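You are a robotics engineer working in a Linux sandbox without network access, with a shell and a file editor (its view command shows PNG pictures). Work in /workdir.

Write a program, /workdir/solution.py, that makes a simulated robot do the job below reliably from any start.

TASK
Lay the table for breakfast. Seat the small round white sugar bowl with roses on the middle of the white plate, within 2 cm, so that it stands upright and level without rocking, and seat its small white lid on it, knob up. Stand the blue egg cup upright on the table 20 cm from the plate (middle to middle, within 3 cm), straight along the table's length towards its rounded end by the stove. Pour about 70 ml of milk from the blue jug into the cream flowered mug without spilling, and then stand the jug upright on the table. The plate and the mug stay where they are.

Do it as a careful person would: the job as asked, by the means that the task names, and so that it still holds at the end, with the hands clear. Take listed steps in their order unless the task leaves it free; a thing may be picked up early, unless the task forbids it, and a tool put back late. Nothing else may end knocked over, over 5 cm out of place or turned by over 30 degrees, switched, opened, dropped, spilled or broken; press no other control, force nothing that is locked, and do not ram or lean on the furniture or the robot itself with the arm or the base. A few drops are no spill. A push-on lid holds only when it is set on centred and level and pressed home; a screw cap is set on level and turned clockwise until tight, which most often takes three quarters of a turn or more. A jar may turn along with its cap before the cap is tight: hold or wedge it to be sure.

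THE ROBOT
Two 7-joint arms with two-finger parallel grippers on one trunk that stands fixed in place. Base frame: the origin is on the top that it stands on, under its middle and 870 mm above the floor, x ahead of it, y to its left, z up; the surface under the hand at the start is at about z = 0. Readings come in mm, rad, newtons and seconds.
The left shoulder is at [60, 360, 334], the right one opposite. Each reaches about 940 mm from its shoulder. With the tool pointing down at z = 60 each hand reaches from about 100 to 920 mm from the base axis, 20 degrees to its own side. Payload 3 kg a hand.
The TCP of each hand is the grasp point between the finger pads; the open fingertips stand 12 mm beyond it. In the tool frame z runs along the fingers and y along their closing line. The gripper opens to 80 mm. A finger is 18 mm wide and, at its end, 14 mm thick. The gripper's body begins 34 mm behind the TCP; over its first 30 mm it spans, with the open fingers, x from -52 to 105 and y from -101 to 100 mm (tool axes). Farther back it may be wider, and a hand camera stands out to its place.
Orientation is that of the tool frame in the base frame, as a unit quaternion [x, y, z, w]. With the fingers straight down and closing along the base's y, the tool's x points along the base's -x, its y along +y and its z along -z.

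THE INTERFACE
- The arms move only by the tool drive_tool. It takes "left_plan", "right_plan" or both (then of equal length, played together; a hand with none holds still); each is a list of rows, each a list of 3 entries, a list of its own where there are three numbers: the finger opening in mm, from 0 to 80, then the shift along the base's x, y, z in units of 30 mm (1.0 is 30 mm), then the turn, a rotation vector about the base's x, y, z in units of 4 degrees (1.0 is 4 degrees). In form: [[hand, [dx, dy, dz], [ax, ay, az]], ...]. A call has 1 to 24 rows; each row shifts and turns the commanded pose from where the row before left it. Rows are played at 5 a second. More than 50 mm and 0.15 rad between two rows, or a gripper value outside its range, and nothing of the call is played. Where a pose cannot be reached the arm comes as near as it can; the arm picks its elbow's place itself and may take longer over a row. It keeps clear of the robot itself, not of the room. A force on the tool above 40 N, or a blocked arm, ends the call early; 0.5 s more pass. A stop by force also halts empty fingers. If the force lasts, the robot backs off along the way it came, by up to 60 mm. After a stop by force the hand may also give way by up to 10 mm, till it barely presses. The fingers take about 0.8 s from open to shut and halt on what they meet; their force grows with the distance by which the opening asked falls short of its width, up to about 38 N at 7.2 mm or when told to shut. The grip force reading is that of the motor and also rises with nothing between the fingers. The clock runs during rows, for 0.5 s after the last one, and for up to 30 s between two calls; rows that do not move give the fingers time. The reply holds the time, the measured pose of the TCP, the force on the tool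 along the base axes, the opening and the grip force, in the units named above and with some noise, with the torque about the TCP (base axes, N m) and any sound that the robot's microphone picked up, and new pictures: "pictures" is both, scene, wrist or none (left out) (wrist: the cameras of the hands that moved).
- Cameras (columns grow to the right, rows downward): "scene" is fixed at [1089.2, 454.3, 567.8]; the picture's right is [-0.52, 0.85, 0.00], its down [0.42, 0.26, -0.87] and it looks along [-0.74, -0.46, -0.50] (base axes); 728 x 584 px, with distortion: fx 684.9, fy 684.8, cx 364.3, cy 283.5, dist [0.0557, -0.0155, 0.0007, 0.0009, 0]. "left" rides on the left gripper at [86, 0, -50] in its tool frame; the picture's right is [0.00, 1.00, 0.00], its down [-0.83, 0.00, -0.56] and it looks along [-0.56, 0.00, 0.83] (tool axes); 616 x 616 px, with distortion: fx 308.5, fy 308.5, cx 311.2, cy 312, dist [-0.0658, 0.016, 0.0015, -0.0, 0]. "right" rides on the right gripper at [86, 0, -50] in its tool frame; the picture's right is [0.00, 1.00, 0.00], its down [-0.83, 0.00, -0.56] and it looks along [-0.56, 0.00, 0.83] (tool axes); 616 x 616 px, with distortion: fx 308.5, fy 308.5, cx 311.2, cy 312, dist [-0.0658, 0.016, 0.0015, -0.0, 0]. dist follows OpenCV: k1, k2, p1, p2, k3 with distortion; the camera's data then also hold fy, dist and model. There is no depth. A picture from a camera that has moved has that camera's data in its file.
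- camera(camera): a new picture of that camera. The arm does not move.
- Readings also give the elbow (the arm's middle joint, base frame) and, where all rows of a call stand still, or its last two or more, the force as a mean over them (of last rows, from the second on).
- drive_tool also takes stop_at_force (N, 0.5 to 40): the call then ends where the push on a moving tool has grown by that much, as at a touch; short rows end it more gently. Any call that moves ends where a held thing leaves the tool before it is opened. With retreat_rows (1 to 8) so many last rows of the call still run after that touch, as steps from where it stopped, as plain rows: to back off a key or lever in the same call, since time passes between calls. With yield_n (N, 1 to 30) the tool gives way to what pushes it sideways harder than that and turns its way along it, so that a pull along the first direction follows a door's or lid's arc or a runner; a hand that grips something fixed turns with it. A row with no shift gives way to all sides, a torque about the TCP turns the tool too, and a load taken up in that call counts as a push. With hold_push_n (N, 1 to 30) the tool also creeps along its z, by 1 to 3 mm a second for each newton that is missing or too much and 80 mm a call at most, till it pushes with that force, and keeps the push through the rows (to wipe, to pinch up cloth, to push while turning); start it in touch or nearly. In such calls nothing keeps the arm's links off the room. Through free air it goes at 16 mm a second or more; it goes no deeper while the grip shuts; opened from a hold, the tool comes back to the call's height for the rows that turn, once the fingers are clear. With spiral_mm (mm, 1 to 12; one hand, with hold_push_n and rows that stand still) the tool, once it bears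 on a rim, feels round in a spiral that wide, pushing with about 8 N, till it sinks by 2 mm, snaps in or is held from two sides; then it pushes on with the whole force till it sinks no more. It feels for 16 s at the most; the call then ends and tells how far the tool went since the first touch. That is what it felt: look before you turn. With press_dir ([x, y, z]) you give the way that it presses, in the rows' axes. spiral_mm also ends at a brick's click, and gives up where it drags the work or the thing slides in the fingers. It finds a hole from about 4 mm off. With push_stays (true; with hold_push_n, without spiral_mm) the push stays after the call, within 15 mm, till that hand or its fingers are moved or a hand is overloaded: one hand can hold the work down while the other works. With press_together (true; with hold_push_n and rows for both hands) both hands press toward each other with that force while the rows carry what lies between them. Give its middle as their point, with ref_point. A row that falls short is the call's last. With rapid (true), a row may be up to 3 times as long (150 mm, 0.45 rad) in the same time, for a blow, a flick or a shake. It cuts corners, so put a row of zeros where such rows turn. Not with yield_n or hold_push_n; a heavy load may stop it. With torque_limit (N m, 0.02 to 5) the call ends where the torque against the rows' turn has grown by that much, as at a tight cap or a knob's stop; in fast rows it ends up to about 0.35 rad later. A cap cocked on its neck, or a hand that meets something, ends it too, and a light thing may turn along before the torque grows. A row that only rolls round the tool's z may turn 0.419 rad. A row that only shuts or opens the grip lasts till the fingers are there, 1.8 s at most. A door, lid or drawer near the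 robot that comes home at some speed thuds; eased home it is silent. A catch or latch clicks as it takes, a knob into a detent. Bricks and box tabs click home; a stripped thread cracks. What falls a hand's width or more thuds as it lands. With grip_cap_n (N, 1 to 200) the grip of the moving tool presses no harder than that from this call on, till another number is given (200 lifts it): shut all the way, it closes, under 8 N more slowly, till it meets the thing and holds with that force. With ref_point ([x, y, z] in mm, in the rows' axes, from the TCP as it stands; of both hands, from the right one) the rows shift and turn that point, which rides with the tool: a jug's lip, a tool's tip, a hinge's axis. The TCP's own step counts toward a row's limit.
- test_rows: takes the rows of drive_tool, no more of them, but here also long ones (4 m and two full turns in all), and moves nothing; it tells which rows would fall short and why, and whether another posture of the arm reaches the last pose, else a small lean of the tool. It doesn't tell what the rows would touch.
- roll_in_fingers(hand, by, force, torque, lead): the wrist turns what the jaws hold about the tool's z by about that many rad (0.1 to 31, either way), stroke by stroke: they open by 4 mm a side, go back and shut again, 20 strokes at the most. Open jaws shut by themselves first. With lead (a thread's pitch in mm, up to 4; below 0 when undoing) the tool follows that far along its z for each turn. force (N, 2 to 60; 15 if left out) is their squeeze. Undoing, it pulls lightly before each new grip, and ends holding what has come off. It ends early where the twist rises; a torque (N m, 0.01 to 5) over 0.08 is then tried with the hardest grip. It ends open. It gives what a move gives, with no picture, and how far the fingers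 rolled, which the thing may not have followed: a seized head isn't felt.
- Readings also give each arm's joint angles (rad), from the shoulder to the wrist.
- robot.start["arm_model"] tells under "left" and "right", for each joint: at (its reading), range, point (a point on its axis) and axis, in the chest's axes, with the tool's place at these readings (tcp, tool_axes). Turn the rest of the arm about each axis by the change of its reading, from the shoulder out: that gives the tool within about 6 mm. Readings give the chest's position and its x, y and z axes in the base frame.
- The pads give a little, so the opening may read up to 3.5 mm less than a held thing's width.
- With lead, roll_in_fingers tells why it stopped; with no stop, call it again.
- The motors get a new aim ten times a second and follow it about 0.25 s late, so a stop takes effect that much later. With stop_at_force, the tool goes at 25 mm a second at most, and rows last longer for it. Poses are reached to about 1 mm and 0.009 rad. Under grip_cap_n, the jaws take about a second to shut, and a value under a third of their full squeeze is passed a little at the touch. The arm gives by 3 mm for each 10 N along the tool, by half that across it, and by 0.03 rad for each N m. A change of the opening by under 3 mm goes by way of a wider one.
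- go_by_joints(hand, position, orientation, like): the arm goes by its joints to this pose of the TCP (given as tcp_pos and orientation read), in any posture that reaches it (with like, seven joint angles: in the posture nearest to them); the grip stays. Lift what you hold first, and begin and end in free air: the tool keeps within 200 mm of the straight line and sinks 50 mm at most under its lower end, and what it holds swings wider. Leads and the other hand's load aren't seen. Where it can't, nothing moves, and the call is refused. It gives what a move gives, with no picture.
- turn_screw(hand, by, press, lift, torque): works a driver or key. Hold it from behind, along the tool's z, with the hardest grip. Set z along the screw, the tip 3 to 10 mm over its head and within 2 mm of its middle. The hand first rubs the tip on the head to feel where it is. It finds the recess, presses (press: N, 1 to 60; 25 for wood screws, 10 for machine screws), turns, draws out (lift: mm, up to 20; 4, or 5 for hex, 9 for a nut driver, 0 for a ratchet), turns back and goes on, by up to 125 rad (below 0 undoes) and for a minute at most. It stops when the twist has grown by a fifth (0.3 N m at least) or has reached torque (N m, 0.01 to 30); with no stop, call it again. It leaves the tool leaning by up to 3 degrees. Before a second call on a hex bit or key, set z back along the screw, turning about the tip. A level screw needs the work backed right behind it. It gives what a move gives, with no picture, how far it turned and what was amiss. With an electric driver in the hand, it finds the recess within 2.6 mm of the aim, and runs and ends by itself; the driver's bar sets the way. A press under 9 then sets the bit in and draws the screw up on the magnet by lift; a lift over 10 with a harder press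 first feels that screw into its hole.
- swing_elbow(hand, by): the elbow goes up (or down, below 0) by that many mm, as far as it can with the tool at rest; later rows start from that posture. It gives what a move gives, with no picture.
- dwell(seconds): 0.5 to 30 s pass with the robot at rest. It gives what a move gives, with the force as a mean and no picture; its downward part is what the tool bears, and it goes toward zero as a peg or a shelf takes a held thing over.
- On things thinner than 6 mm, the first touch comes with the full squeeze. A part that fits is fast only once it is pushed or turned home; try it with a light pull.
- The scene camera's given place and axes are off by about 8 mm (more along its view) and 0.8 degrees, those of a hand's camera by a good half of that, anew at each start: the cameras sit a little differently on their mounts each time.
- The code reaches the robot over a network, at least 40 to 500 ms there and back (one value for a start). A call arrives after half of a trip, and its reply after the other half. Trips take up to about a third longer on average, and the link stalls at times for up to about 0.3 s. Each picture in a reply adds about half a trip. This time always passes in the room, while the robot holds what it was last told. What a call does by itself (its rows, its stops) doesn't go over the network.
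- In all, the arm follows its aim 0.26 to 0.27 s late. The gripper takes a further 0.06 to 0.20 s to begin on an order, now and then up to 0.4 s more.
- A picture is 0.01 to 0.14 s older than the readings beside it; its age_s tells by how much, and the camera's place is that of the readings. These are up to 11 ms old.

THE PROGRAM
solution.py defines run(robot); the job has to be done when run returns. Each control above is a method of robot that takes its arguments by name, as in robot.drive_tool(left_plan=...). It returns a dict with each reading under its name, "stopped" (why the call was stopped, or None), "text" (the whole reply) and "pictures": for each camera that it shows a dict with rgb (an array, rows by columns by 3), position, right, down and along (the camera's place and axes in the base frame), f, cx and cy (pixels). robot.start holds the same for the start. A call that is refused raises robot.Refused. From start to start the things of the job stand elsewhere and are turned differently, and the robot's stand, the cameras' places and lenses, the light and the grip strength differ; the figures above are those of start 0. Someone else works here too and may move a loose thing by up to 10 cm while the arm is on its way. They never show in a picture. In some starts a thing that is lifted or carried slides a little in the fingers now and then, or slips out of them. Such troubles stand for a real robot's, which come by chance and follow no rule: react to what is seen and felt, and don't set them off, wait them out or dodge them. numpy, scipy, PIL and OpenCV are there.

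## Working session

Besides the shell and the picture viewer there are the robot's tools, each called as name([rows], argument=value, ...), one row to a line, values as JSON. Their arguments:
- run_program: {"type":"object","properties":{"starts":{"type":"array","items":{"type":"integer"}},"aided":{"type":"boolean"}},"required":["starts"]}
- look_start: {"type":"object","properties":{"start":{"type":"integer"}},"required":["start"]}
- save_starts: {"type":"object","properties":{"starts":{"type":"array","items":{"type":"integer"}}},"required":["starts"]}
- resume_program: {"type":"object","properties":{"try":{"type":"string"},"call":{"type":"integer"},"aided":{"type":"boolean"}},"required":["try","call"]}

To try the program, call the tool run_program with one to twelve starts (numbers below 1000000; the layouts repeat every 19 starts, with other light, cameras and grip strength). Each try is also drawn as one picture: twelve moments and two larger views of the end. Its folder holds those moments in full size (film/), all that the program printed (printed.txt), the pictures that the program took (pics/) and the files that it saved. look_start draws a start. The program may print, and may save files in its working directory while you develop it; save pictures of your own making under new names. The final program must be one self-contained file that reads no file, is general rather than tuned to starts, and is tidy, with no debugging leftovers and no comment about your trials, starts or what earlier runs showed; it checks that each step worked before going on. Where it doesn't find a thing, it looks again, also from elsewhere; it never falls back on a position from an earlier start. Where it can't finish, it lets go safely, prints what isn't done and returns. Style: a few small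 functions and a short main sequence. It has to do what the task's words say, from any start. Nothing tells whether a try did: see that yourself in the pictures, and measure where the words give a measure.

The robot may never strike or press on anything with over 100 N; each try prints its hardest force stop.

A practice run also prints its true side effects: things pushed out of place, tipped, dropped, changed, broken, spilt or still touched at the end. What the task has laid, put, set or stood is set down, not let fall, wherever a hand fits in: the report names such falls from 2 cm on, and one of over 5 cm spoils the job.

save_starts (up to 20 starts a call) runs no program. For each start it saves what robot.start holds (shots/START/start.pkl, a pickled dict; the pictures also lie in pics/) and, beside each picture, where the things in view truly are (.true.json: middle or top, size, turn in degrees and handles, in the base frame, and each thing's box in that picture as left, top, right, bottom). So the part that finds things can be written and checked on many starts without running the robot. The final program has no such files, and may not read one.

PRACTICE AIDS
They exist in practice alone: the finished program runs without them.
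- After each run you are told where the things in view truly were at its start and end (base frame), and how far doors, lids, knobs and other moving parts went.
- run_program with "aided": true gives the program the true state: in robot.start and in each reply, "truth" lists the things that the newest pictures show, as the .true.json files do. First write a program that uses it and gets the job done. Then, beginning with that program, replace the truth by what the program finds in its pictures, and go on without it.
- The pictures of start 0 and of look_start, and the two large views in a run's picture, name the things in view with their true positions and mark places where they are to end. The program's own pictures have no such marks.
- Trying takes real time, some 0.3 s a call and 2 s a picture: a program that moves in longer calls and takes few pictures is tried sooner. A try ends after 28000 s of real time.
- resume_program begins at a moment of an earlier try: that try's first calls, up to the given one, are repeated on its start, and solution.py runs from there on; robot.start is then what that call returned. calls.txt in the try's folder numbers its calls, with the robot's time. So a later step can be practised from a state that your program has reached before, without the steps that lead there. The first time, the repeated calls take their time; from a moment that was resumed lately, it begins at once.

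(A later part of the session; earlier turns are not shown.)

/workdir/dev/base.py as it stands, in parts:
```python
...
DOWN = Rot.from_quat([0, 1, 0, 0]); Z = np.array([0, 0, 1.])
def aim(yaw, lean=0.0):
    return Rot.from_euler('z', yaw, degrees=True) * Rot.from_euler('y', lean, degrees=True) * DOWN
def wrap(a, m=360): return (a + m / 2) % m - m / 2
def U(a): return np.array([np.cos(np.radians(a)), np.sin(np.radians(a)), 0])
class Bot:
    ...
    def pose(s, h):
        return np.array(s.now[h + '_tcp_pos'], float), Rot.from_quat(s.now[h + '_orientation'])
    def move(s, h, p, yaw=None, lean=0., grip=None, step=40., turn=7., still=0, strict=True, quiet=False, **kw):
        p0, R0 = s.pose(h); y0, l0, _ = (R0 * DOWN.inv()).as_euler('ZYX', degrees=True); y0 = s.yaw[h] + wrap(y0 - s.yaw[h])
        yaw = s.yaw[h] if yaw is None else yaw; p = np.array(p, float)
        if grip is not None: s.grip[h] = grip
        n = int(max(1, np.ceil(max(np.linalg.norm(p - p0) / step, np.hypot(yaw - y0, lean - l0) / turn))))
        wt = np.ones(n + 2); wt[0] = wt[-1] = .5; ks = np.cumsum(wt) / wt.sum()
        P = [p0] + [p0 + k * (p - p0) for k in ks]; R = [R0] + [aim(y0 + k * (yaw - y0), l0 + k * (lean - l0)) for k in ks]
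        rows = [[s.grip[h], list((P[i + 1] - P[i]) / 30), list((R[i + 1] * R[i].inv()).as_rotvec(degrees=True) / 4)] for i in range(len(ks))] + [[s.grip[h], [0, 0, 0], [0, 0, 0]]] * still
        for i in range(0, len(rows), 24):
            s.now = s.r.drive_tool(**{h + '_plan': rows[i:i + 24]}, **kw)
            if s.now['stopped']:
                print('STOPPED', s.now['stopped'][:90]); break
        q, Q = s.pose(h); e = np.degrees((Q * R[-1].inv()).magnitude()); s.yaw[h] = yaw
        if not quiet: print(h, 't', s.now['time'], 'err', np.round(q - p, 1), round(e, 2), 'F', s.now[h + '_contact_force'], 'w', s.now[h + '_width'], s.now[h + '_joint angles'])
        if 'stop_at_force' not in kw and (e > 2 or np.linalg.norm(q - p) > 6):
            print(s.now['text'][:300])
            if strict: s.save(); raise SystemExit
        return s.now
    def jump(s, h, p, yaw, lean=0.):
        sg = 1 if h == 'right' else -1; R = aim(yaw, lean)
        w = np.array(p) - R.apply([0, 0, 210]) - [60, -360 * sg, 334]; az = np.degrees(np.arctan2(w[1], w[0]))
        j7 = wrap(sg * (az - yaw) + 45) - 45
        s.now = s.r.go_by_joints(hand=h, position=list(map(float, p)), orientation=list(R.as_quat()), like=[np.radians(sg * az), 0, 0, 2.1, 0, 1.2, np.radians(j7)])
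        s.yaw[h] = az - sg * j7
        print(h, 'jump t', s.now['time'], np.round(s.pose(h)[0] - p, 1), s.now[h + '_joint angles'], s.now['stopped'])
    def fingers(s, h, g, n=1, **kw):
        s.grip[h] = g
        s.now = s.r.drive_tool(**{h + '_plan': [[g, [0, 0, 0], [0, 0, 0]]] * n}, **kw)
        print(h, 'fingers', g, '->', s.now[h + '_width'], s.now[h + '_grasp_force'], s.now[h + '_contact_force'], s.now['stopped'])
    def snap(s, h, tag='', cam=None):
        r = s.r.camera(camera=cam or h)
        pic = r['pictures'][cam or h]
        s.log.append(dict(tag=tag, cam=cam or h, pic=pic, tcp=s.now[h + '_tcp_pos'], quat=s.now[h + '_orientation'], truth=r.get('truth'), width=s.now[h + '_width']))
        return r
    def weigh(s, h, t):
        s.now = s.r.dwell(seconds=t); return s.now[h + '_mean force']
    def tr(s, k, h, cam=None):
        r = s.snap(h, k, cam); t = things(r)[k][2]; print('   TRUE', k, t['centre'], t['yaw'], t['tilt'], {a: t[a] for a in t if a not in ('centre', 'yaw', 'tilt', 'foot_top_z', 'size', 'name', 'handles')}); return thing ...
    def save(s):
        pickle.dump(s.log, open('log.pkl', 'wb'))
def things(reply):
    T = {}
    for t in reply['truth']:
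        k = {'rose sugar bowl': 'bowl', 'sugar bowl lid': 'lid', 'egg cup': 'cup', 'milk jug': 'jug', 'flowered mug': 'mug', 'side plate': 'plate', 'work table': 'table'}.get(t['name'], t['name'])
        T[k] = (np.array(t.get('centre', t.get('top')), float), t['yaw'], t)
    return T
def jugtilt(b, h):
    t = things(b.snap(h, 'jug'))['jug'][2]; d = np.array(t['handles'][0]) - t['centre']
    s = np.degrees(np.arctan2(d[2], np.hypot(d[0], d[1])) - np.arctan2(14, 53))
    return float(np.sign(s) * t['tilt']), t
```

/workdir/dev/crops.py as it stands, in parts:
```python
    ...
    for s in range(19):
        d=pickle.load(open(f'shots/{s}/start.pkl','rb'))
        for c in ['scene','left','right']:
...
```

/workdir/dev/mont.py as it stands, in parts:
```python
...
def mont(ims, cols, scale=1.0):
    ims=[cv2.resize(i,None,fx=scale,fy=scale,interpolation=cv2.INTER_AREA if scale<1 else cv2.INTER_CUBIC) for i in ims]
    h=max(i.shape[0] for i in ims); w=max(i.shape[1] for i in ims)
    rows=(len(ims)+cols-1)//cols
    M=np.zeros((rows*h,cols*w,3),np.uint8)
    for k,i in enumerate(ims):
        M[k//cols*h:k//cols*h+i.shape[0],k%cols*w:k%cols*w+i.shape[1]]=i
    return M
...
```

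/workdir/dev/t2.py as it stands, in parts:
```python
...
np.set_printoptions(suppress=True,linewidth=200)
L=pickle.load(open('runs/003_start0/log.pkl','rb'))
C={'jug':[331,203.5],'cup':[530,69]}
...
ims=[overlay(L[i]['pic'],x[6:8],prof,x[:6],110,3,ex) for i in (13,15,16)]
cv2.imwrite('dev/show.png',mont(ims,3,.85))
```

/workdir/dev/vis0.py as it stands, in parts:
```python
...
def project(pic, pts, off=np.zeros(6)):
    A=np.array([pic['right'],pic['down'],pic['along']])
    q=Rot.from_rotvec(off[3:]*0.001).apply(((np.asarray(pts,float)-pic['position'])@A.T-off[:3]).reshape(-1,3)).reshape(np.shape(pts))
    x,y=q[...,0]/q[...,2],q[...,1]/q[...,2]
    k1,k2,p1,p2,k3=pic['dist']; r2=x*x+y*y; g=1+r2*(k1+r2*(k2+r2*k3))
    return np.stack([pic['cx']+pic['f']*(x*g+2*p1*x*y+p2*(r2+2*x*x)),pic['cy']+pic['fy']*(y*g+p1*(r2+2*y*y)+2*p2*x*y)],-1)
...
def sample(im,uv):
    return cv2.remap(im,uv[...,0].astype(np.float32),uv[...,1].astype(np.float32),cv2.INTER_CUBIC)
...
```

run_program(starts=[6], aided=true)

```text
start 6: the program ran to its end; ended at 197 s after 128 calls; force stops 0; side effects: none; picture: runs/009_start6/film.png
truly, at the start (base frame, mm): rose sugar bowl middle [244.0, 457.0, 39.0], turned -124.0 degrees; side plate top [478.0, -44.0, 6.0], turned 0.0 degrees; sugar bowl lid middle [407.0, 341.0, 21.0], turned 103.0 degrees; egg cup middle [335.0, -42.0, 31.0], turned 170.0 degrees; work table top [250.0, -10.0, 0.0], turned 0.0 degrees; milk jug middle [509.0, -324.0, 50.0], turned 145.0 degrees; flowered mug middle [256.0, -389.0, 32.0], turned -125.0 degrees; side plate middle [478.0, -44.0, 10.0], turned 0.0 degrees
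truly, at the end (base frame, mm): rose sugar bowl middle [244.0, 457.0, 39.0], turned -124.0 degrees; side plate top [478.0, -44.0, 6.0], turned 0.0 degrees; sugar bowl lid middle [407.0, 341.0, 21.0], turned 103.0 degrees; egg cup middle [335.0, -42.0, 31.0], turned 170.0 degrees; work table top [250.0, -10.0, 0.0], turned 0.0 degrees; milk jug middle [500.0, -322.0, 50.0], turned 145.0 degrees; flowered mug middle [256.0, -389.0, 32.0], turned -125.0 degrees; side plate middle [478.0, -44.0, 10.0], turned 0.0 degrees
0, 8.0] w 61.9 [-0.02, 0.0, 0.0]
STOPPED stopped in row 3 (right hand): the force on the tool changed by as much as was asked; the 
right fingers 80 -> 79.9 0.0 [0.2, 0.2, 1.2] None
== grasp 0 90 0
right fingers 0 -> 61.4 24.6 [1.0, 0.8, -0.2] None
   jug tilts at 0,20,40: [-0.0, 20.0, 40.0] w 61.4 [-0.08, -0.06, 0.0]
STOPPED stopped in row 3 (right hand): the force on the tool changed by as much as was asked; the 
right fingers 80 -> 80.2 0.1 [-0.3, -0.1, 0.1] None
== grasp 0 84 0
right fingers 0 -> 61.2 24.4 [0.1, -0.1, -0.5] None
   jug tilts at 0,20,40: [-0.0, 15.0, 31.0] w 60.8 [-0.07, -0.05, 0.02]
STOPPED stopped in row 3 (right hand): the force on the tool changed by as much as was asked; the 
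right fingers 80 -> 79.8 0.1 [0.6, 0.7, 0.1] None
== grasp 0 78 0
right fingers 0 -> 63.5 23.9 [0.0, 0.7, -0.2] None
   jug tilts at 0,20,40: [-0.0, -3.0, 9.0] w 63.2 [-0.04, 0.01, 0.01]
STOPPED stopped in row 3 (right hand): the force on the tool changed by as much as was asked; the 
right fingers 80 -> 80.3 0.1 [0.0, 0.5, 0.0] None
== grasp 0 72 0
right fingers 0 -> 66.5 24.3 [-0.3, 0.5, 0.1] None
   jug tilts at 0,20,40: [-0.0, 2.0, 22.0] w 66.3 [-0.03, -0.08, 0.0]
STOPPED stopped in row 3 (right hand): the force on the tool changed by as much as was asked; the 
right fingers 80 -> 80.1 0.1 [0.2, -0.4, 0.8] None
== grasp 0 67 0
right fingers 0 -> 68.4 23.3 [1.0, -0.4, -0.1] None
   jug tilts at 0,20,40: [-0.0, 17.0, 37.0] w 68.4 [-0.02, -0.08, 0.01]
STOPPED stopped in row 3 (right hand): the force on the tool changed by as much as was asked; the 
right fingers 80 -> 80.1 0.0 [-0.2, -0.4, 0.3] None
== grasp 0 92 30
right fingers 0 -> 62.1 24.3 [0.1, 0.4, -0.3] None
   jug tilts at 0,20,40: [-0.0, 19.0, 39.0] w 62.1 [-0.07, -0.09, -0.04]
STOPPED stopped in row 3 (right hand): the force on the tool changed by as much as was asked; the 
right fingers 80 -> 80.0 0.1 [0.2, -0.1, -0.8] None
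== grasp -5 80 20
right fingers 0 -> 61.9 22.2 [1.1, -0.5, 0.8] None
   jug tilts at 0,20,40: [-1.0, 7.0, 14.0] w 61.3 [-0.04, -0.02, -0.03]
STOPPED stopped in row 3 (right hand): the force on the tool changed by as much as was asked; the 
right fingers 80 -> 80.0 0.1 [-0.1, -0.9, -0.3] None
== grasp 0 90 45
right fingers 0 -> 61.7 23.5 [-0.4, -0.6, -0.1] None
   jug tilts at 0,20,40: [-0.0, 6.0, 6.0] w 61.4 [0.01, -0.02, 0.01]
STOPPED stopped in row 3 (right hand): the force on the tool changed by as much as was asked; the 
right fingers 80 -> 79.7 0.1 [-0.1, -0.7, -0.1] None
```

```bash
cd /workdir
cat > dev/e4.py <<'E'
def run(robot):
    b = Bot(robot); T = things(robot.start); h = 'right'
    b.jump('left', [330, 500, 420], 0)
    b.move(h, [500, -324, 250], 145, quiet=True); res = []
    for LEAN in (0, 15, 30):
      for zc in (83, 85, 87, 89, 91):
        u = -3.5 * np.sin(np.radians(LEAN)); z = zc + 3.5 * np.cos(np.radians(LEAN))
        p, yaw, t = T['jug']; sp = wrap(yaw + 180); j = p * [1, 1, 0] + 16.5 * U(sp)
        if t['tilt'] > 3: break
        g = j + u * U(sp) + z * Z; Y = wrap(sp + 180)
        b.move(h, j + 112 * Z, Y, LEAN, grip=80, quiet=True)
        b.move(h, g, Y, LEAN, step=10, still=1, quiet=True)
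        b.fingers(h, 0, grip_cap_n=14); e = b.pose(h)[0] - g
        b.move(h, g + 30 * Z, Y, LEAN, step=10, quiet=True)
        b.move(h, g + 35 * Z, Y, LEAN - 42, step=10, turn=4, quiet=True, strict=False); a, t = jugtilt(b, h)
        res.append(f"lean {LEAN} zc {zc + e[2]:.1f} du {e @ U(sp):.1f} tilt {a} w {b.now[h + '_width']} F {b.now[h + '_grasp_force']}")
        L2 = LEAN - 42 + a
        b.move(h, g + 20 * Z, Y, L2, step=10, quiet=True)
        b.move(h, g - 8 * Z, Y, L2, stop_at_force=4, quiet=True)
        b.fingers(h, 80); T = things(b.snap(h))
    print('\n'.join(res))
E
cat dev/base.py dev/e4.py > solution.py
```

```text
(no output)
```

run_program(starts=[6], aided=true)

```text
start 6: the program ran to its end; ended at 268 s after 152 calls; force stops 0; side effects: milk jug is still touched; picture: runs/010_start6/film.png
truly, at the start (base frame, mm): rose sugar bowl middle [244.0, 457.0, 39.0], turned -124.0 degrees; side plate top [478.0, -44.0, 6.0], turned 0.0 degrees; sugar bowl lid middle [407.0, 341.0, 21.0], turned 103.0 degrees; egg cup middle [335.0, -42.0, 31.0], turned 170.0 degrees; work table top [250.0, -10.0, 0.0], turned 0.0 degrees; milk jug middle [509.0, -324.0, 50.0], turned 145.0 degrees; flowered mug middle [256.0, -389.0, 32.0], turned -125.0 degrees; side plate middle [478.0, -44.0, 10.0], turned 0.0 degrees
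truly, at the end (base frame, mm): rose sugar bowl middle [244.0, 457.0, 39.0], turned -124.0 degrees; side plate top [478.0, -44.0, 6.0], turned 0.0 degrees; sugar bowl lid middle [407.0, 341.0, 21.0], turned 103.0 degrees; egg cup middle [335.0, -42.0, 31.0], turned 170.0 degrees; work table top [250.0, -10.0, 0.0], turned 0.0 degrees; milk jug middle [545.0, -352.0, 50.0], turned 139.0 degrees; flowered mug middle [256.0, -389.0, 32.0], turned -125.0 degrees; side plate middle [478.0, -44.0, 10.0], turned 0.0 degrees
hanged by as much as was asked; the 
right fingers 80 -> 79.7 0.1 [-0.3, -0.7, -1.1] None
right fingers 0 -> 62.1 12.0 [0.0, 0.6, 0.4] None
STOPPED stopped in row 3 (right hand): the force on the tool changed by as much as was asked; the 
right fingers 80 -> 79.9 0.0 [-0.1, -0.8, -0.4] None
right fingers 0 -> 61.9 11.1 [0.5, 1.2, -0.4] None
STOPPED stopped in row 3 (right hand): the force on the tool changed by as much as was asked; the 
right fingers 80 -> 79.8 0.0 [-0.2, 0.1, -0.4] None
right fingers 0 -> 61.3 12.1 [-0.1, 0.3, 0.0] None
STOPPED stopped in row 3 (right hand): the force on the tool changed by as much as was asked; the 
right fingers 80 -> 80.2 0.0 [0.3, 0.4, 0.8] None
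right fingers 0 -> 61.5 12.2 [2.1, 0.7, 1.0] None
STOPPED stopped in row 3 (right hand): the force on the tool changed by as much as was asked; the 
right fingers 80 -> 80.2 0.1 [-0.1, -0.5, 0.0] None
right fingers 0 -> 62.0 11.0 [0.1, -0.8, 0.8] None
STOPPED stopped in row 3 (right hand): the force on the tool changed by as much as was asked; the 
right fingers 80 -> 80.0 0.2 [-0.1, -0.5, -0.1] None
right fingers 0 -> 61.7 11.4 [0.3, 1.1, 0.1] None
STOPPED stopped in row 3 (right hand): the force on the tool changed by as much as was asked; the 
right fingers 80 -> 79.8 0.1 [0.2, -0.4, 0.4] None
right fingers 0 -> 61.9 11.9 [1.2, 0.9, 2.0] None
STOPPED stopped in row 8 (right hand): the held thing left the tool; the commanded pose is now the
time: 257.7
left_tcp_pos: [330.0, 500.4, 420.0]
left_orientation: [0.0, 1.0, 0.0, 0.0]
left_contact_force: [0.3, -0.5, 0.1]
left_ft_torque: [0.01, 0.01, -0.02]
left_width: 80.0
left_grasp_force: 0.0
left_joint angles: [-0.457, -0.826, -0.016, 2.56, -0.012, 1.405, -0.466]
left_elbow: [-97.1, 282.4, 6
right fingers 80 -> 14.1 0.0 [-0.6, 2.1, 6.8] None
lean 0 zc 82.8 du -1.4 tilt 16.0 w 60.7 F 12.1
lean 0 zc 86.2 du -0.2 tilt 21.0 w 61.8 F 12.7
lean 0 zc 87.0 du 0.4 tilt 9.0 w 61.6 F 12.3
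lean 0 zc 88.9 du -0.7 tilt 22.0 w 62.1 F 13.8
lean 0 zc 90.1 du -0.1 tilt 1.0 w 62.1 F 11.9
lean 15 zc 82.8 du -0.7 tilt 10.0 w 60.7 F 12.7
lean 15 zc 84.5 du 0.3 tilt 6.0 w 61.5 F 13.3
lean 15 zc 86.9 du -0.2 tilt 9.0 w 61.7 F 12.6
lean 15 zc 88.9 du 0.5 tilt 20.0 w 62.1 F 12.8
lean 15 zc 91.6 du -0.1 tilt 2.0 w 62.5 F 11.5
lean 30 zc 83.0 du -0.3 tilt 3.0 w 61.4 F 13.3
lean 30 zc 84.6 du -1.1 tilt 3.0 w 61.5 F 12.7
lean 30 zc 87.7 du -0.5 tilt 2.0 w 62.0 F 12.1
lean 30 zc 88.1 du 1.6 tilt 10.0 w 62.4 F 11.9
lean 30 zc 90.7 du -0.0 tilt 0.0 w 44.3 F 0.0
```

```bash
cd /workdir
python3 - <<'E'
s=open('dev/base.py').read()
s=s.replace('''def aim(yaw, lean=0.0):
    return Rot.from_euler('z', yaw, degrees=True) * Rot.from_euler('y', lean, degrees=True) * DOWN''','''SPIN = [0.]
def aim(yaw, lean=0.0):
    return Rot.from_euler('ZYZ', [yaw, lean, SPIN[0]], degrees=True) * DOWN''').replace("(R0 * DOWN.inv())","(R0 * aim(0).inv())").replace("if s.now['stopped']:\n                print(","if s.now['stopped']:\n                if not quiet or 'as was asked' not in s.now['stopped']: print(").replace("        print(h, 'fingers'","        if g == 0: print(h, 'fingers'").replace("print(s.now['text'][:300])","print('SHORT', np.round(q - p), e, s.now[h + '_joint angles'])")
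open('dev/base.py','w').write(s)
E
cat > dev/e5.py <<'E'
def run(robot):
    b = Bot(robot); T = things(robot.start); h = 'right'
    b.jump('left', [330, 500, 420], 0)
    SPIN[0] = 90; b.yaw[h] = -90
    p, yaw, t = T['jug']; sp = wrap(yaw + 180); j = p * [1, 1, 0] + 16.5 * U(sp)
    b.move(h, j + 200 * Z, sp, quiet=True, grip=0)
    for u in (-49, -58):
        b.move(h, j + u * U(sp) + 125 * Z, sp, quiet=True)
        b.move(h, j + u * U(sp) + 85 * Z, sp, step=2, stop_at_force=2, quiet=True); print('probe', u, b.pose(h)[0][2] - 12)
        b.move(h, j + u * U(sp) + 125 * Z, sp, quiet=True)
    T = things(b.snap(h))
    for u, z, LEAN, F in [(-31, 100, 0, 12), (-31, 100, -10, 12), (-31, 103, -10, 12), (-31, 100, -10, 25), (-31, 100, -18, 12)]:
        p, yaw, t = T['jug']; sp = wrap(yaw + 180); j = p * [1, 1, 0] + 16.5 * U(sp)
        if t['tilt'] > 3: break
        g = j + u * U(sp) + z * Z; Y = sp
        b.move(h, g + 25 * Z, Y, LEAN, grip=16, quiet=True); b.move(h, g + 25 * Z, Y, LEAN, quiet=True)
        b.move(h, g, Y, LEAN, step=4, stop_at_force=3, quiet=True); b.snap(h)
        b.fingers(h, 0, grip_cap_n=F); e = b.pose(h)[0] - g; out = [jugtilt(b, h)[0]]
        b.move(h, g + 25 * Z, Y, LEAN, step=10, quiet=True); out.append(jugtilt(b, h)[0])
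        if b.now[h + '_width'] < .8: break
        for tilt in (20, 42, 0):
            b.move(h, g + (25 + tilt * .6) * Z, Y, LEAN + tilt, step=10, turn=4, quiet=True, strict=False); a, t = jugtilt(b, h); out.append(a)
        print(u, z, LEAN, F, np.round(e, 1), 'tilts shut,0,20,42,0:', out, 'w', b.now[h + '_width'], t['centre'], t['yaw'])
        b.move(h, g + 15 * Z, Y, LEAN - a, step=10, quiet=True)
        b.move(h, g - 8 * Z, Y, LEAN - a, stop_at_force=4, quiet=True)
        b.fingers(h, 16); b.move(h, b.pose(h)[0] + 25 * Z, Y, LEAN, step=10, quiet=True); T = things(b.snap(h))
    b.save()
E
cat dev/base.py dev/e5.py > solution.py
```

```text
(no output)
```

run_program(starts=[6], aided=true)

```text
start 6: the program crashed; ended at 41 s after 25 calls; force stops 0; side effects: milk jug tipped; spilled 116 ml or g; something was spilt; picture: runs/011_start6/film.png
truly, at the start (base frame, mm): rose sugar bowl middle [244.0, 457.0, 39.0], turned -124.0 degrees; side plate top [478.0, -44.0, 6.0], turned 0.0 degrees; sugar bowl lid middle [407.0, 341.0, 21.0], turned 103.0 degrees; egg cup middle [335.0, -42.0, 31.0], turned 170.0 degrees; work table top [250.0, -10.0, 0.0], turned 0.0 degrees; milk jug middle [509.0, -324.0, 50.0], turned 145.0 degrees; flowered mug middle [256.0, -389.0, 32.0], turned -125.0 degrees; side plate middle [478.0, -44.0, 10.0], turned 0.0 degrees
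truly, at the end (base frame, mm): rose sugar bowl middle [244.0, 457.0, 39.0], turned -124.0 degrees; side plate top [478.0, -44.0, 6.0], turned 0.0 degrees; sugar bowl lid middle [407.0, 341.0, 21.0], turned 103.0 degrees; egg cup middle [335.0, -42.0, 31.0], turned 170.0 degrees; work table top [250.0, -10.0, 0.0], turned 0.0 degrees; milk jug middle [439.0, -222.0, 29.0], turned -155.0 degrees; flowered mug middle [256.0, -389.0, 32.0], turned -125.0 degrees; side plate middle [478.0, -44.0, 10.0], turned 0.0 degrees
left jump t 1.9 [-0.7 -0.3  0.2] [-0.463, -0.829, -0.014, 2.564, -0.007, 1.405, -0.469] None
probe -49 92.5
probe -58 92.4
right fingers 0 -> 5.1 13.0 [-0.5, 0.2, 3.2] None
STOPPED stopped in row 8 (right hand): the held thing left the tool; the commanded pose is now the
-31 100 0 12 [ 0.3 -0.   4.7] tilts shut,0,20,42,0: [-0.0, 4.0, 24.0, -96.0, -96.0] w 0.0 [439.0, -222.0, 29.0] -155.0
Traceback (most recent call last):
  File "solution.py", line 88, in run
    b.move(h, g - 8 * Z, Y, LEAN - a, stop_at_force=4, quiet=True)
    ~~~~~~^^^^^^^^^^^^^^^^^^^^^^^^^^^^^^^^^^^^^^^^^^^^^^^^^^^^^^^^
  File "solution.py", line 23, in move
    s.now = s.r.drive_tool(**{h + '_plan': rows[i:i + 24]}, **kw)
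            ~~~~~~~~~~~~~~^^^^^^^^^^^^^^^^^^^^^^^^^^^^^^^^^^^^^^^
Refused: row 1 steps farther than a row can; nothing moved
```

```bash
cd /workdir
cat > dev/t4.py <<'E'
import sys; sys.path.insert(0,'dev')
from vis0 import *; from mont import mont; from base import U,Z
import json
L=pickle.load(open('runs/003_start0/log.pkl','rb'))
def side(pic,j,sp,off=np.zeros(6)):
    k=5; u,z=np.meshgrid(np.arange(-85,50,1/k),np.arange(110,-5,-1/k))
    uv=project(pic,j+u[...,None]*U(sp)+z[...,None]*Z,off)
    im=sample(pic['rgb'],uv)[:,:,::-1].copy()
    im=(255*(im/255.)**.7).astype('uint8')
    for a in range(-80,50,10):
        cv2.line(im,((a+85)*k,0),((a+85)*k,999),(0,150,0),1); cv2.putText(im,str(a),((a+85)*k,12),0,.4,(0,0,255))
    for a in range(0,110,10):
        cv2.line(im,(0,(110-a)*k),(999,(110-a)*k),(0,150,0),1); cv2.putText(im,str(a),(0,(110-a)*k),0,.4,(0,0,255))
    return im
ims=[side(L[16]['pic'],np.array([330.4,203.4,0]),5)]
for s in (1,14):
    d=pickle.load(open(f'shots/{s}/start.pkl','rb'))
    t=[t for t in json.load(open(f'shots/{s}/pics/000_scene.true.json'))['things'] if t['name']=='milk jug'][0]
    ims.append(side(d['pictures']['scene'],np.array(t['centre'])*[1,1,0]-16.5*U(t['yaw']),t['yaw']+180))
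cv2.imwrite('dev/show.png',mont(ims,3,.9))
E
python3 dev/t4.py
```

```text
(no output)
```

View /workdir/dev/show.png

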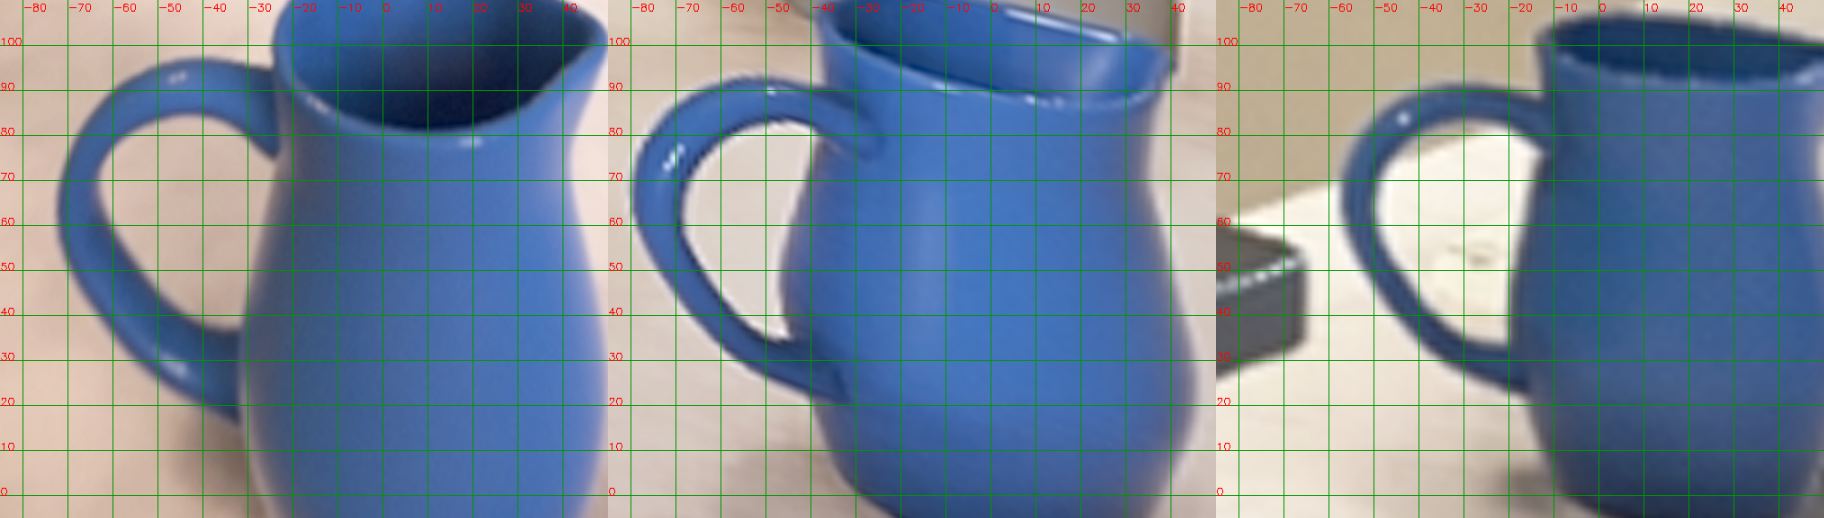

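```bash
cd /workdir
cat > dev/e3.py <<'E'
def run(robot):
    b = Bot(robot); T = things(robot.start); h = 'left'
    p, yaw, _ = T['jug']; sp = wrap(yaw + 180); j = p * [1, 1, 0] + 16.5 * U(sp)
    m = T['mug'][0] * [1, 1, 0] - 19.5 * U(T['mug'][1]); pd = 50
    b.jump('right', [330, -500, 420], 0)
    b.move(h, j + 230 * Z, sp, quiet=True); Y = b.yaw[h]
    b.move(h, j + 130 * Z, Y, quiet=True); b.snap(h, 'hover')
    b.move(h, j + 76 * Z, Y, stop_at_force=5, quiet=True)
    b.move(h, j + 60 * Z, Y, step=2, stop_at_force=3, quiet=True); zg = b.pose(h)[0][2]; print('palm at', zg)
    b.fingers(h, 0, grip_cap_n=18); b.snap(h, 'grip')
    b.move(h, j + 130 * Z, Y, step=10, quiet=True); print(jugtilt(b, h)[0])
    def at(tilt, height):
        Q = Rot.from_euler('ZY', [pd, tilt], degrees=True)
        lip = m - 8 * U(pd) + height * Z
        return lip + Q.apply([-41, 0, zg - 100]), pd, tilt
    b.move(h, at(0, 190)[0] * [0, 0, 1] + j, Y, step=15, quiet=True)
    b.move(h, *at(0, 190), step=15, quiet=True); print(jugtilt(b, h)[0])
    print('full', b.weigh(h, 20))
    b.move(h, *at(15, 165), step=10, turn=3, quiet=True)
    b.move(h, *at(30, 135), step=10, turn=3, quiet=True); a = jugtilt(b, h)[0]; print(a)
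    if a < 22: return
    for t in range(40, 90, 3):
        b.move(h, *at(t, max(90, 135 - (t - 30) * 2)), step=10, turn=2, quiet=True)
        f = b.weigh(h, 8); print('tilt', t, things(b.snap(h))['jug'][2]['tilt'], f, b.now[h + '_width'], b.now.get('sound'))
        if t == 40: f0 = f[2]
        if f[2] - f0 > .62: break
    b.tr('mug', h, 'scene'); print(b.now[h + '_joint angles'])
    b.move(h, *at(30, 135), step=10, turn=4, quiet=True)
    b.move(h, *at(0, 190), step=15, quiet=True)
    print('after', b.weigh(h, 20)); print(jugtilt(b, h)[0])
    b.move(h, j + 156 * Z, Y, step=15, quiet=True); b.move(h, j + 85 * Z, Y, step=15, quiet=True); b.move(h, j + 55 * Z, Y, stop_at_force=4, quiet=True)
    b.fingers(h, 80); b.move(h, j + 230 * Z, Y, step=15, quiet=True); b.tr('jug', h)
    b.move(h, m + [40, 0, 200], 0, 30, quiet=True); b.tr('mug', h)
    b.save()
E
cat dev/base.py dev/e3.py > solution.py
```

```text
(no output)
```

run_program(starts=[0], aided=true)

```text
start 0: the program ran to its end; ended at 55 s after 17 calls; force stops 0; side effects: milk jug is still touched; picture: runs/012_start0/film.png
truly, at the start (base frame, mm): rose sugar bowl middle [330.0, -481.0, 39.0], turned 155.0 degrees; side plate top [332.0, -149.0, 6.0], turned -180.0 degrees; sugar bowl lid middle [364.0, -340.0, 21.0], turned 121.0 degrees; egg cup middle [530.0, 69.0, 31.0], turned 0.0 degrees; work table top [250.0, -40.0, 0.0], turned -180.0 degrees; milk jug middle [314.0, 202.0, 50.0], turned -175.0 degrees; flowered mug middle [514.0, 369.0, 32.0], turned 129.0 degrees; side plate middle [332.0, -149.0, 10.0], turned -180.0 degrees
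truly, at the end (base frame, mm): rose sugar bowl middle [330.0, -481.0, 39.0], turned 155.0 degrees; side plate top [332.0, -149.0, 6.0], turned -180.0 degrees; sugar bowl lid middle [364.0, -340.0, 21.0], turned 121.0 degrees; egg cup middle [530.0, 69.0, 31.0], turned 0.0 degrees; work table top [250.0, -40.0, 0.0], turned -180.0 degrees; milk jug middle [471.0, 288.0, 114.0], turned -130.0 degrees; flowered mug middle [514.0, 369.0, 32.0], turned 129.0 degrees
right jump t 1.6 [-0.2  0.2  0. ] [-0.461, -0.827, -0.012, 2.562, -0.009, 1.405, -0.468] None
palm at 65.7
left fingers 0 -> 68.6 18.7 [1.4, -0.2, 0.7] None
-0.0
-3.0
full [-0.05, 0.02, -3.52]
18.0
```

```bash
cd /workdir; cat > dev/e6.py <<'E'
def run(robot):
    b = Bot(robot); T = things(robot.start); h = 'left'
    p, yaw, _ = T['jug']; sp = wrap(yaw + 180); j = p * [1, 1, 0] + 16.5 * U(sp)
    m = T['mug'][0] * [1, 1, 0] - 19.5 * U(T['mug'][1])
    b.jump('right', [330, -500, 420], 0)
    for name, c, Y, z, op, F in [('mug', m, wrap(T['mug'][1], 180), 58, 80, 10), ('mug', m, wrap(T['mug'][1], 180), 58, 80, 20), ('neck', j, sp, 94, 80, 10), ('neck', j, sp, 94, 80, 20), ('handle', j - 48 * U(sp), sp, 97, 30, 15)]:
        b.move(h, c + 160 * Z, Y, grip=op, quiet=True); b.move(h, c + 125 * Z, Y, quiet=True)
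        b.move(h, c + z * Z, Y, step=10, quiet=True); b.fingers(h, 0, grip_cap_n=F)
        for k in range(5 if name != 'handle' else 3):
            b.now = robot.drive_tool(left_plan=[[0, [0, 0, -.05], [0, 0, 0]]] * 2 + [[0, [0, 0, 0], [0, 0, 0]]] * 2)
            f1 = b.now['left_mean force'][2]; z1 = b.pose(h)[0][2]; f2 = b.weigh(h, 2)[2]
            print(name, F, 'z', z1, 'F', f1, 'later', b.pose(h)[0][2], f2, 'w', b.now['left_width'], b.now['left_grasp_force'])
        b.fingers(h, op); b.move(h, c + 160 * Z, Y, quiet=True)
E
cat dev/base.py dev/e6.py > solution.py
```

```text
(no output)
```

run_program(starts=[0], aided=true)

```text
start 0: the program ran to its end; ended at 76 s after 33 calls; force stops 0; side effects: none; picture: runs/013_start0/film.png
truly, at the start (base frame, mm): rose sugar bowl middle [330.0, -481.0, 39.0], turned 155.0 degrees; side plate top [332.0, -149.0, 6.0], turned -180.0 degrees; sugar bowl lid middle [364.0, -340.0, 21.0], turned 121.0 degrees; egg cup middle [530.0, 69.0, 31.0], turned 0.0 degrees; work table top [250.0, -40.0, 0.0], turned -180.0 degrees; milk jug middle [314.0, 202.0, 50.0], turned -175.0 degrees; flowered mug middle [514.0, 369.0, 32.0], turned 129.0 degrees; side plate middle [332.0, -149.0, 10.0], turned -180.0 degrees
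truly, at the end (base frame, mm): rose sugar bowl middle [330.0, -481.0, 39.0], turned 155.0 degrees; side plate top [332.0, -149.0, 6.0], turned -180.0 degrees; sugar bowl lid middle [364.0, -340.0, 21.0], turned 121.0 degrees; egg cup middle [530.0, 69.0, 31.0], turned 0.0 degrees; work table top [250.0, -40.0, 0.0], turned -180.0 degrees; milk jug middle [314.0, 202.0, 50.0], turned -175.0 degrees; flowered mug middle [515.0, 368.0, 32.0], turned 129.0 degrees
right jump t 1.5 [-0.3  0.3 -0.2] [-0.463, -0.827, -0.012, 2.564, -0.007, 1.403, -0.469] None
left fingers 0 -> 71.8 11.8 [0.0, -0.4, 0.2] None
mug 10 z 58.1 F 7.93 later 57.9 7.51 w 71.8 11.7
mug 10 z 56.0 F 12.11 later 56.0 11.89 w 71.7 10.8
mug 10 z 53.0 F 9.48 later 53.0 9.68 w 71.6 10.0
mug 10 z 49.9 F 10.74 later 49.9 10.34 w 71.3 9.7
mug 10 z 47.0 F 10.13 later 46.8 9.32 w 71.2 9.3
left fingers 0 -> 71.9 18.8 [-0.2, 0.2, 0.0] None
mug 20 z 57.5 F 8.19 later 57.5 7.81 w 71.9 18.8
mug 20 z 57.5 F 15.61 later 57.5 15.15 w 71.9 19.4
mug 20 z 57.1 F 18.91 later 57.1 19.37 w 71.9 18.7
mug 20 z 54.5 F 18.24 later 54.5 18.9 w 71.8 18.1
mug 20 z 50.7 F 17.79 later 50.7 17.72 w 71.5 20.0
SHORT [-1. -0. -9.] 0.2664769329765441 [0.112, 0.079, -0.096, 2.512, 0.007, 0.555, -0.878]
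```

```bash
cd /workdir
cat > dev/e5.py <<'E'
def run(robot):
    b = Bot(robot); T = things(robot.start); h = 'right'
    b.jump('left', [330, 500, 420], 0); b.move(h, [500, -324, 250], 0, quiet=True)
    for kind, al, z, F in [('deep', 0, 66, 25), ('deep', 0, 66, 20), ('deep', 0, 66, 16), ('wall', 38, 90, 25), ('wall', 38, 90, 16), ('wall', 38, 86, 16), ('wall', 38, 82, 16), ('wall', 38, 86, 12)]:
        p, yaw, t = T['jug']; sp = wrap(yaw + 180); j = p * [1, 1, 0] + 16.5 * U(sp)
        if t['tilt'] > 3: break
        SPIN[0] = 0 if kind == 'deep' else al + 90; op = 80 if kind == 'deep' else 20
        g = j + z * Z + (0 if kind == 'deep' else 29 * U(sp + 180 + al)); Y = sp
        b.move(h, g * [1, 1, 0] + 125 * Z, Y, grip=op, quiet=True); b.move(h, g * [1, 1, 0] + 120 * Z, Y, quiet=True)
        b.move(h, g, Y, step=4, stop_at_force=3, quiet=True); b.snap(h)
        b.fingers(h, 0, grip_cap_n=F); e = b.pose(h)[0] - g; out = [jugtilt(b, h)[0]]
        b.move(h, g + 25 * Z, Y, step=10, quiet=True); out.append(jugtilt(b, h)[0])
        if b.now[h + '_width'] < .8: break
        for tilt in (20, 44, 0):
            b.move(h, g + (25 + tilt * .6) * Z, Y, tilt, step=10, turn=4, quiet=True, strict=False); a, t = jugtilt(b, h); out.append(a)
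            if b.now[h + '_width'] < .8: return
        print(kind, al, z, F, np.round(e, 1), 'tilts shut,0,20,44,0:', out, 'w', b.now[h + '_width'], 'rel', np.round(t['centre'] - b.pose(h)[0] + g - p), round(wrap(t['yaw'] - yaw)))
        b.move(h, g + 15 * Z, Y, -a, step=10, quiet=True)
        b.move(h, g - 8 * Z, Y, -a, stop_at_force=4, quiet=True)
        b.fingers(h, op); b.move(h, g * [1, 1, 0] + 125 * Z, Y, 0, step=10, quiet=True, strict=False); T = things(b.snap(h))
    b.save()
E
cat dev/base.py dev/e5.py > solution.py
```

```text
(no output)
```

run_program(starts=[6], aided=true)

```text
start 6: the program ran to its end; ended at 224 s after 154 calls; force stops 0; side effects: none; picture: runs/014_start6/film.png
truly, at the start (base frame, mm): rose sugar bowl middle [244.0, 457.0, 39.0], turned -124.0 degrees; side plate top [478.0, -44.0, 6.0], turned 0.0 degrees; sugar bowl lid middle [407.0, 341.0, 21.0], turned 103.0 degrees; egg cup middle [335.0, -42.0, 31.0], turned 170.0 degrees; work table top [250.0, -10.0, 0.0], turned 0.0 degrees; milk jug middle [509.0, -324.0, 50.0], turned 145.0 degrees; flowered mug middle [256.0, -389.0, 32.0], turned -125.0 degrees; side plate middle [478.0, -44.0, 10.0], turned 0.0 degrees
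truly, at the end (base frame, mm): rose sugar bowl middle [244.0, 457.0, 39.0], turned -124.0 degrees; side plate top [478.0, -44.0, 6.0], turned 0.0 degrees; sugar bowl lid middle [407.0, 341.0, 21.0], turned 103.0 degrees; egg cup middle [335.0, -42.0, 31.0], turned 170.0 degrees; work table top [250.0, -10.0, 0.0], turned 0.0 degrees; milk jug middle [492.0, -335.0, 50.0], turned 151.0 degrees; flowered mug middle [256.0, -389.0, 32.0], turned -125.0 degrees; side plate middle [478.0, -44.0, 10.0], turned 0.0 degrees
left jump t 1.9 [ 0.  -0.1 -0.2] [-0.461, -0.826, -0.014, 2.562, -0.007, 1.403, -0.469] None
right fingers 0 -> 67.8 24.4 [-0.5, -0.3, 0.1] None
deep 0 66 25 [-0.1  0.2  1.6] tilts shut,0,20,44,0: [-0.0, -0.0, 17.0, 35.0, -8.0] w 67.7 rel [ 1. -0. -4.] -1
right fingers 0 -> 68.3 19.9 [-0.2, -0.1, -0.2] None
deep 0 66 20 [-0.5 -0.2  1. ] tilts shut,0,20,44,0: [-0.0, -0.0, 16.0, 39.0, -4.0] w 68.1 rel [ 0. -1. -2.] 1
right fingers 0 -> 68.5 15.6 [-0.1, -0.7, 0.0] None
deep 0 66 16 [-0.4 -0.2  0.6] tilts shut,0,20,44,0: [0.0, -0.0, 15.0, 39.0, -15.0] w 66.9 rel [ 2. -2. -9.] 0
right fingers 0 -> 5.0 24.3 [1.6, -1.1, 3.0] None
wall 38 90 25 [1.8 0.6 2.6] tilts shut,0,20,44,0: [3.0, 5.0, 23.0, 47.0, 4.0] w 4.9 rel [-6.  0. -1.] 3
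right fingers 0 -> 5.5 16.6 [1.3, 0.1, 2.0] None
wall 38 90 16 [0.8 0.1 2.7] tilts shut,0,20,44,0: [-1.0, 6.0, 24.0, 48.0, 6.0] w 4.5 rel [ -7.  -0. -14.] 4
right fingers 0 -> 5.7 16.5 [0.7, 0.7, 0.1] None
wall 38 86 16 [-0.3  0.9  0.4] tilts shut,0,20,44,0: [-0.0, -1.0, 20.0, 44.0, 1.0] w 5.7 rel [-5. -0. -1.] 3
right fingers 0 -> 5.9 16.4 [-2.0, -0.1, 1.4] None
wall 38 82 16 [-0.4 -0.7 -0.1] tilts shut,0,20,44,0: [-2.0, -4.0, 17.0, 41.0, -3.0] w 5.9 rel [-2.  1.  1.] 1
right fingers 0 -> 5.9 12.4 [1.1, 0.7, 0.8] None
wall 38 86 12 [ 0.3 -0.6  0.7] tilts shut,0,20,44,0: [0.0, -1.0, 20.0, 44.0, -1.0] w 5.9 rel [-4.  0. -1.] 1
```

```bash
cd /workdir
python3 - <<'E'
s=open('dev/base.py').read()
s=s.replace("SPIN = [0.]","SPIN = [0., 0.]").replace("degrees=True) * DOWN\ndef wrap","degrees=True) * Rot.from_euler('y', SPIN[1], degrees=True) * DOWN\ndef wrap")
open('dev/base.py','w').write(s)
E
cat > dev/e3.py <<'E'
def run(robot):
    b = Bot(robot); T = things(robot.start); h = 'left'
    p, yaw, _ = T['jug']; sp = wrap(yaw + 180); j = p * [1, 1, 0] + 16.5 * U(sp)
    m = T['mug'][0] * [1, 1, 0] - 19.5 * U(T['mug'][1]); pd = 70; al = -40
    b.jump('right', [330, -500, 420], 0)
    b.move(h, j + 230 * Z + [40, -40, 0], -120, quiet=True)
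    SPIN[:] = [-130, 20]; b.yaw[h] = 0
    gl = 29 * U(180 + al) + 82 * Z - aim(0).apply([0, 0, 3.5]); g = j + Rot.from_euler('z', sp, degrees=True).apply(gl); Y = sp
    b.move(h, g + 45 * Z, Y, grip=20); b.move(h, g + 40 * Z, Y, quiet=True); b.snap(h, 'hover')
    b.move(h, g, Y, stop_at_force=4, quiet=True)
    b.fingers(h, 0, grip_cap_n=22); b.snap(h, 'grip')
    b.move(h, g + 90 * Z, Y, step=10, quiet=True); print(jugtilt(b, h)[0])
    def at(tilt, height):
        Q = Rot.from_euler('ZY', [pd, tilt], degrees=True)
        lip = m - 8 * U(pd) + height * Z
        return lip + Q.apply(gl - [41, 0, 100]), pd, tilt
    b.move(h, *at(0, 190), step=15); print(jugtilt(b, h)[0])
    print('full', b.weigh(h, 20))
    b.move(h, *at(15, 165), step=10, turn=3, quiet=True)
    b.move(h, *at(30, 135), step=10, turn=3, quiet=True); a = jugtilt(b, h)[0]; print(a)
    if a < 22: b.save(); return
    for t in range(40, 90, 3):
        b.move(h, *at(t, max(94, 135 - (t - 30) * 2)), step=10, turn=2, quiet=True)
        f = b.weigh(h, 8); print('tilt', t, things(b.snap(h, str(t)))['jug'][2]['tilt'], f, b.now[h + '_width'], b.now.get('sound'))
        if t == 40: f0 = f[2]
        if f[2] - f0 > .62: break
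    b.tr('mug', h, 'scene'); print(b.now[h + '_joint angles'])
    b.move(h, *at(30, 135), step=10, turn=4, quiet=True)
    b.move(h, *at(0, 190), step=15, quiet=True)
    print('after', b.weigh(h, 20)); print(jugtilt(b, h)[0])
    b.move(h, g + 90 * Z, Y, step=15, quiet=True); b.move(h, g + 15 * Z, Y, step=15, quiet=True); b.move(h, g - 10 * Z, Y, stop_at_force=4, quiet=True)
    b.fingers(h, 20); b.move(h, g + 130 * Z, Y, step=15, quiet=True); b.tr('jug', h)
    SPIN[:] = [0, 0]; b.jump(h, m + [40, 0, 200], 0, 30); b.tr('mug', h)
    b.save()
E
cat dev/base.py dev/e3.py > solution.py
```

```text
(no output)
```

run_program(starts=[0], aided=true)

```text
start 0: the program crashed; ended at 7 s after 3 calls; force stops 0; side effects: none; picture: runs/015_start0/film.png
truly, at the start (base frame, mm): rose sugar bowl middle [330.0, -481.0, 39.0], turned 155.0 degrees; side plate top [332.0, -149.0, 6.0], turned -180.0 degrees; sugar bowl lid middle [364.0, -340.0, 21.0], turned 121.0 degrees; egg cup middle [530.0, 69.0, 31.0], turned 0.0 degrees; work table top [250.0, -40.0, 0.0], turned -180.0 degrees; milk jug middle [314.0, 202.0, 50.0], turned -175.0 degrees; flowered mug middle [514.0, 369.0, 32.0], turned 129.0 degrees; side plate middle [332.0, -149.0, 10.0], turned -180.0 degrees
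truly, at the end (base frame, mm): rose sugar bowl middle [330.0, -481.0, 39.0], turned 155.0 degrees; side plate top [332.0, -149.0, 6.0], turned -180.0 degrees; sugar bowl lid middle [364.0, -340.0, 21.0], turned 121.0 degrees; egg cup middle [530.0, 69.0, 31.0], turned 0.0 degrees; work table top [250.0, -40.0, 0.0], turned -180.0 degrees; milk jug middle [314.0, 202.0, 50.0], turned -175.0 degrees; flowered mug middle [514.0, 369.0, 32.0], turned 129.0 degrees; side plate middle [332.0, -149.0, 10.0], turned -180.0 degrees
right jump t 1.4 [-0.2  0.1 -0.4] [-0.461, -0.827, -0.014, 2.564, -0.007, 1.401, -0.469] None
Traceback (most recent call last):
  File "solution.py", line 72, in run
    b.move(h, g + 45 * Z, Y, grip=20); b.move(h, g + 40 * Z, Y, quiet=True); b.snap(h, 'hover')
    ~~~~~~^^^^^^^^^^^^^^^^^^^^^^^^^^^
  File "solution.py", line 23, in move
    s.now = s.r.drive_tool(**{h + '_plan': rows[i:i + 24]}, **kw)
            ~~~~~~~~~~~~~~^^^^^^^^^^^^^^^^^^^^^^^^^^^^^^^^^^^^^^^
Refused: row 1 steps farther than a row can; nothing moved
```

```bash
cd /workdir; python3 - <<'E'
s=open('dev/base.py').read()
s=s.replace("y0, l0, _ = (R0","y0, l0, r0 = (R0").replace("np.hypot(yaw - y0, lean - l0) / turn","np.linalg.norm([yaw - y0, lean - l0, r0]) / turn").replace("[aim(y0 + k * (yaw - y0), l0 + k * (lean - l0)) for k in ks]","[Rot.from_euler('ZYX', [y0 + k * (yaw - y0), l0 + k * (lean - l0), r0 * (1 - k)], degrees=True) * aim(0) for k in ks]")
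open('dev/base.py','w').write(s)
E
cat dev/base.py dev/e3.py > solution.py
```

```text
(no output)
```

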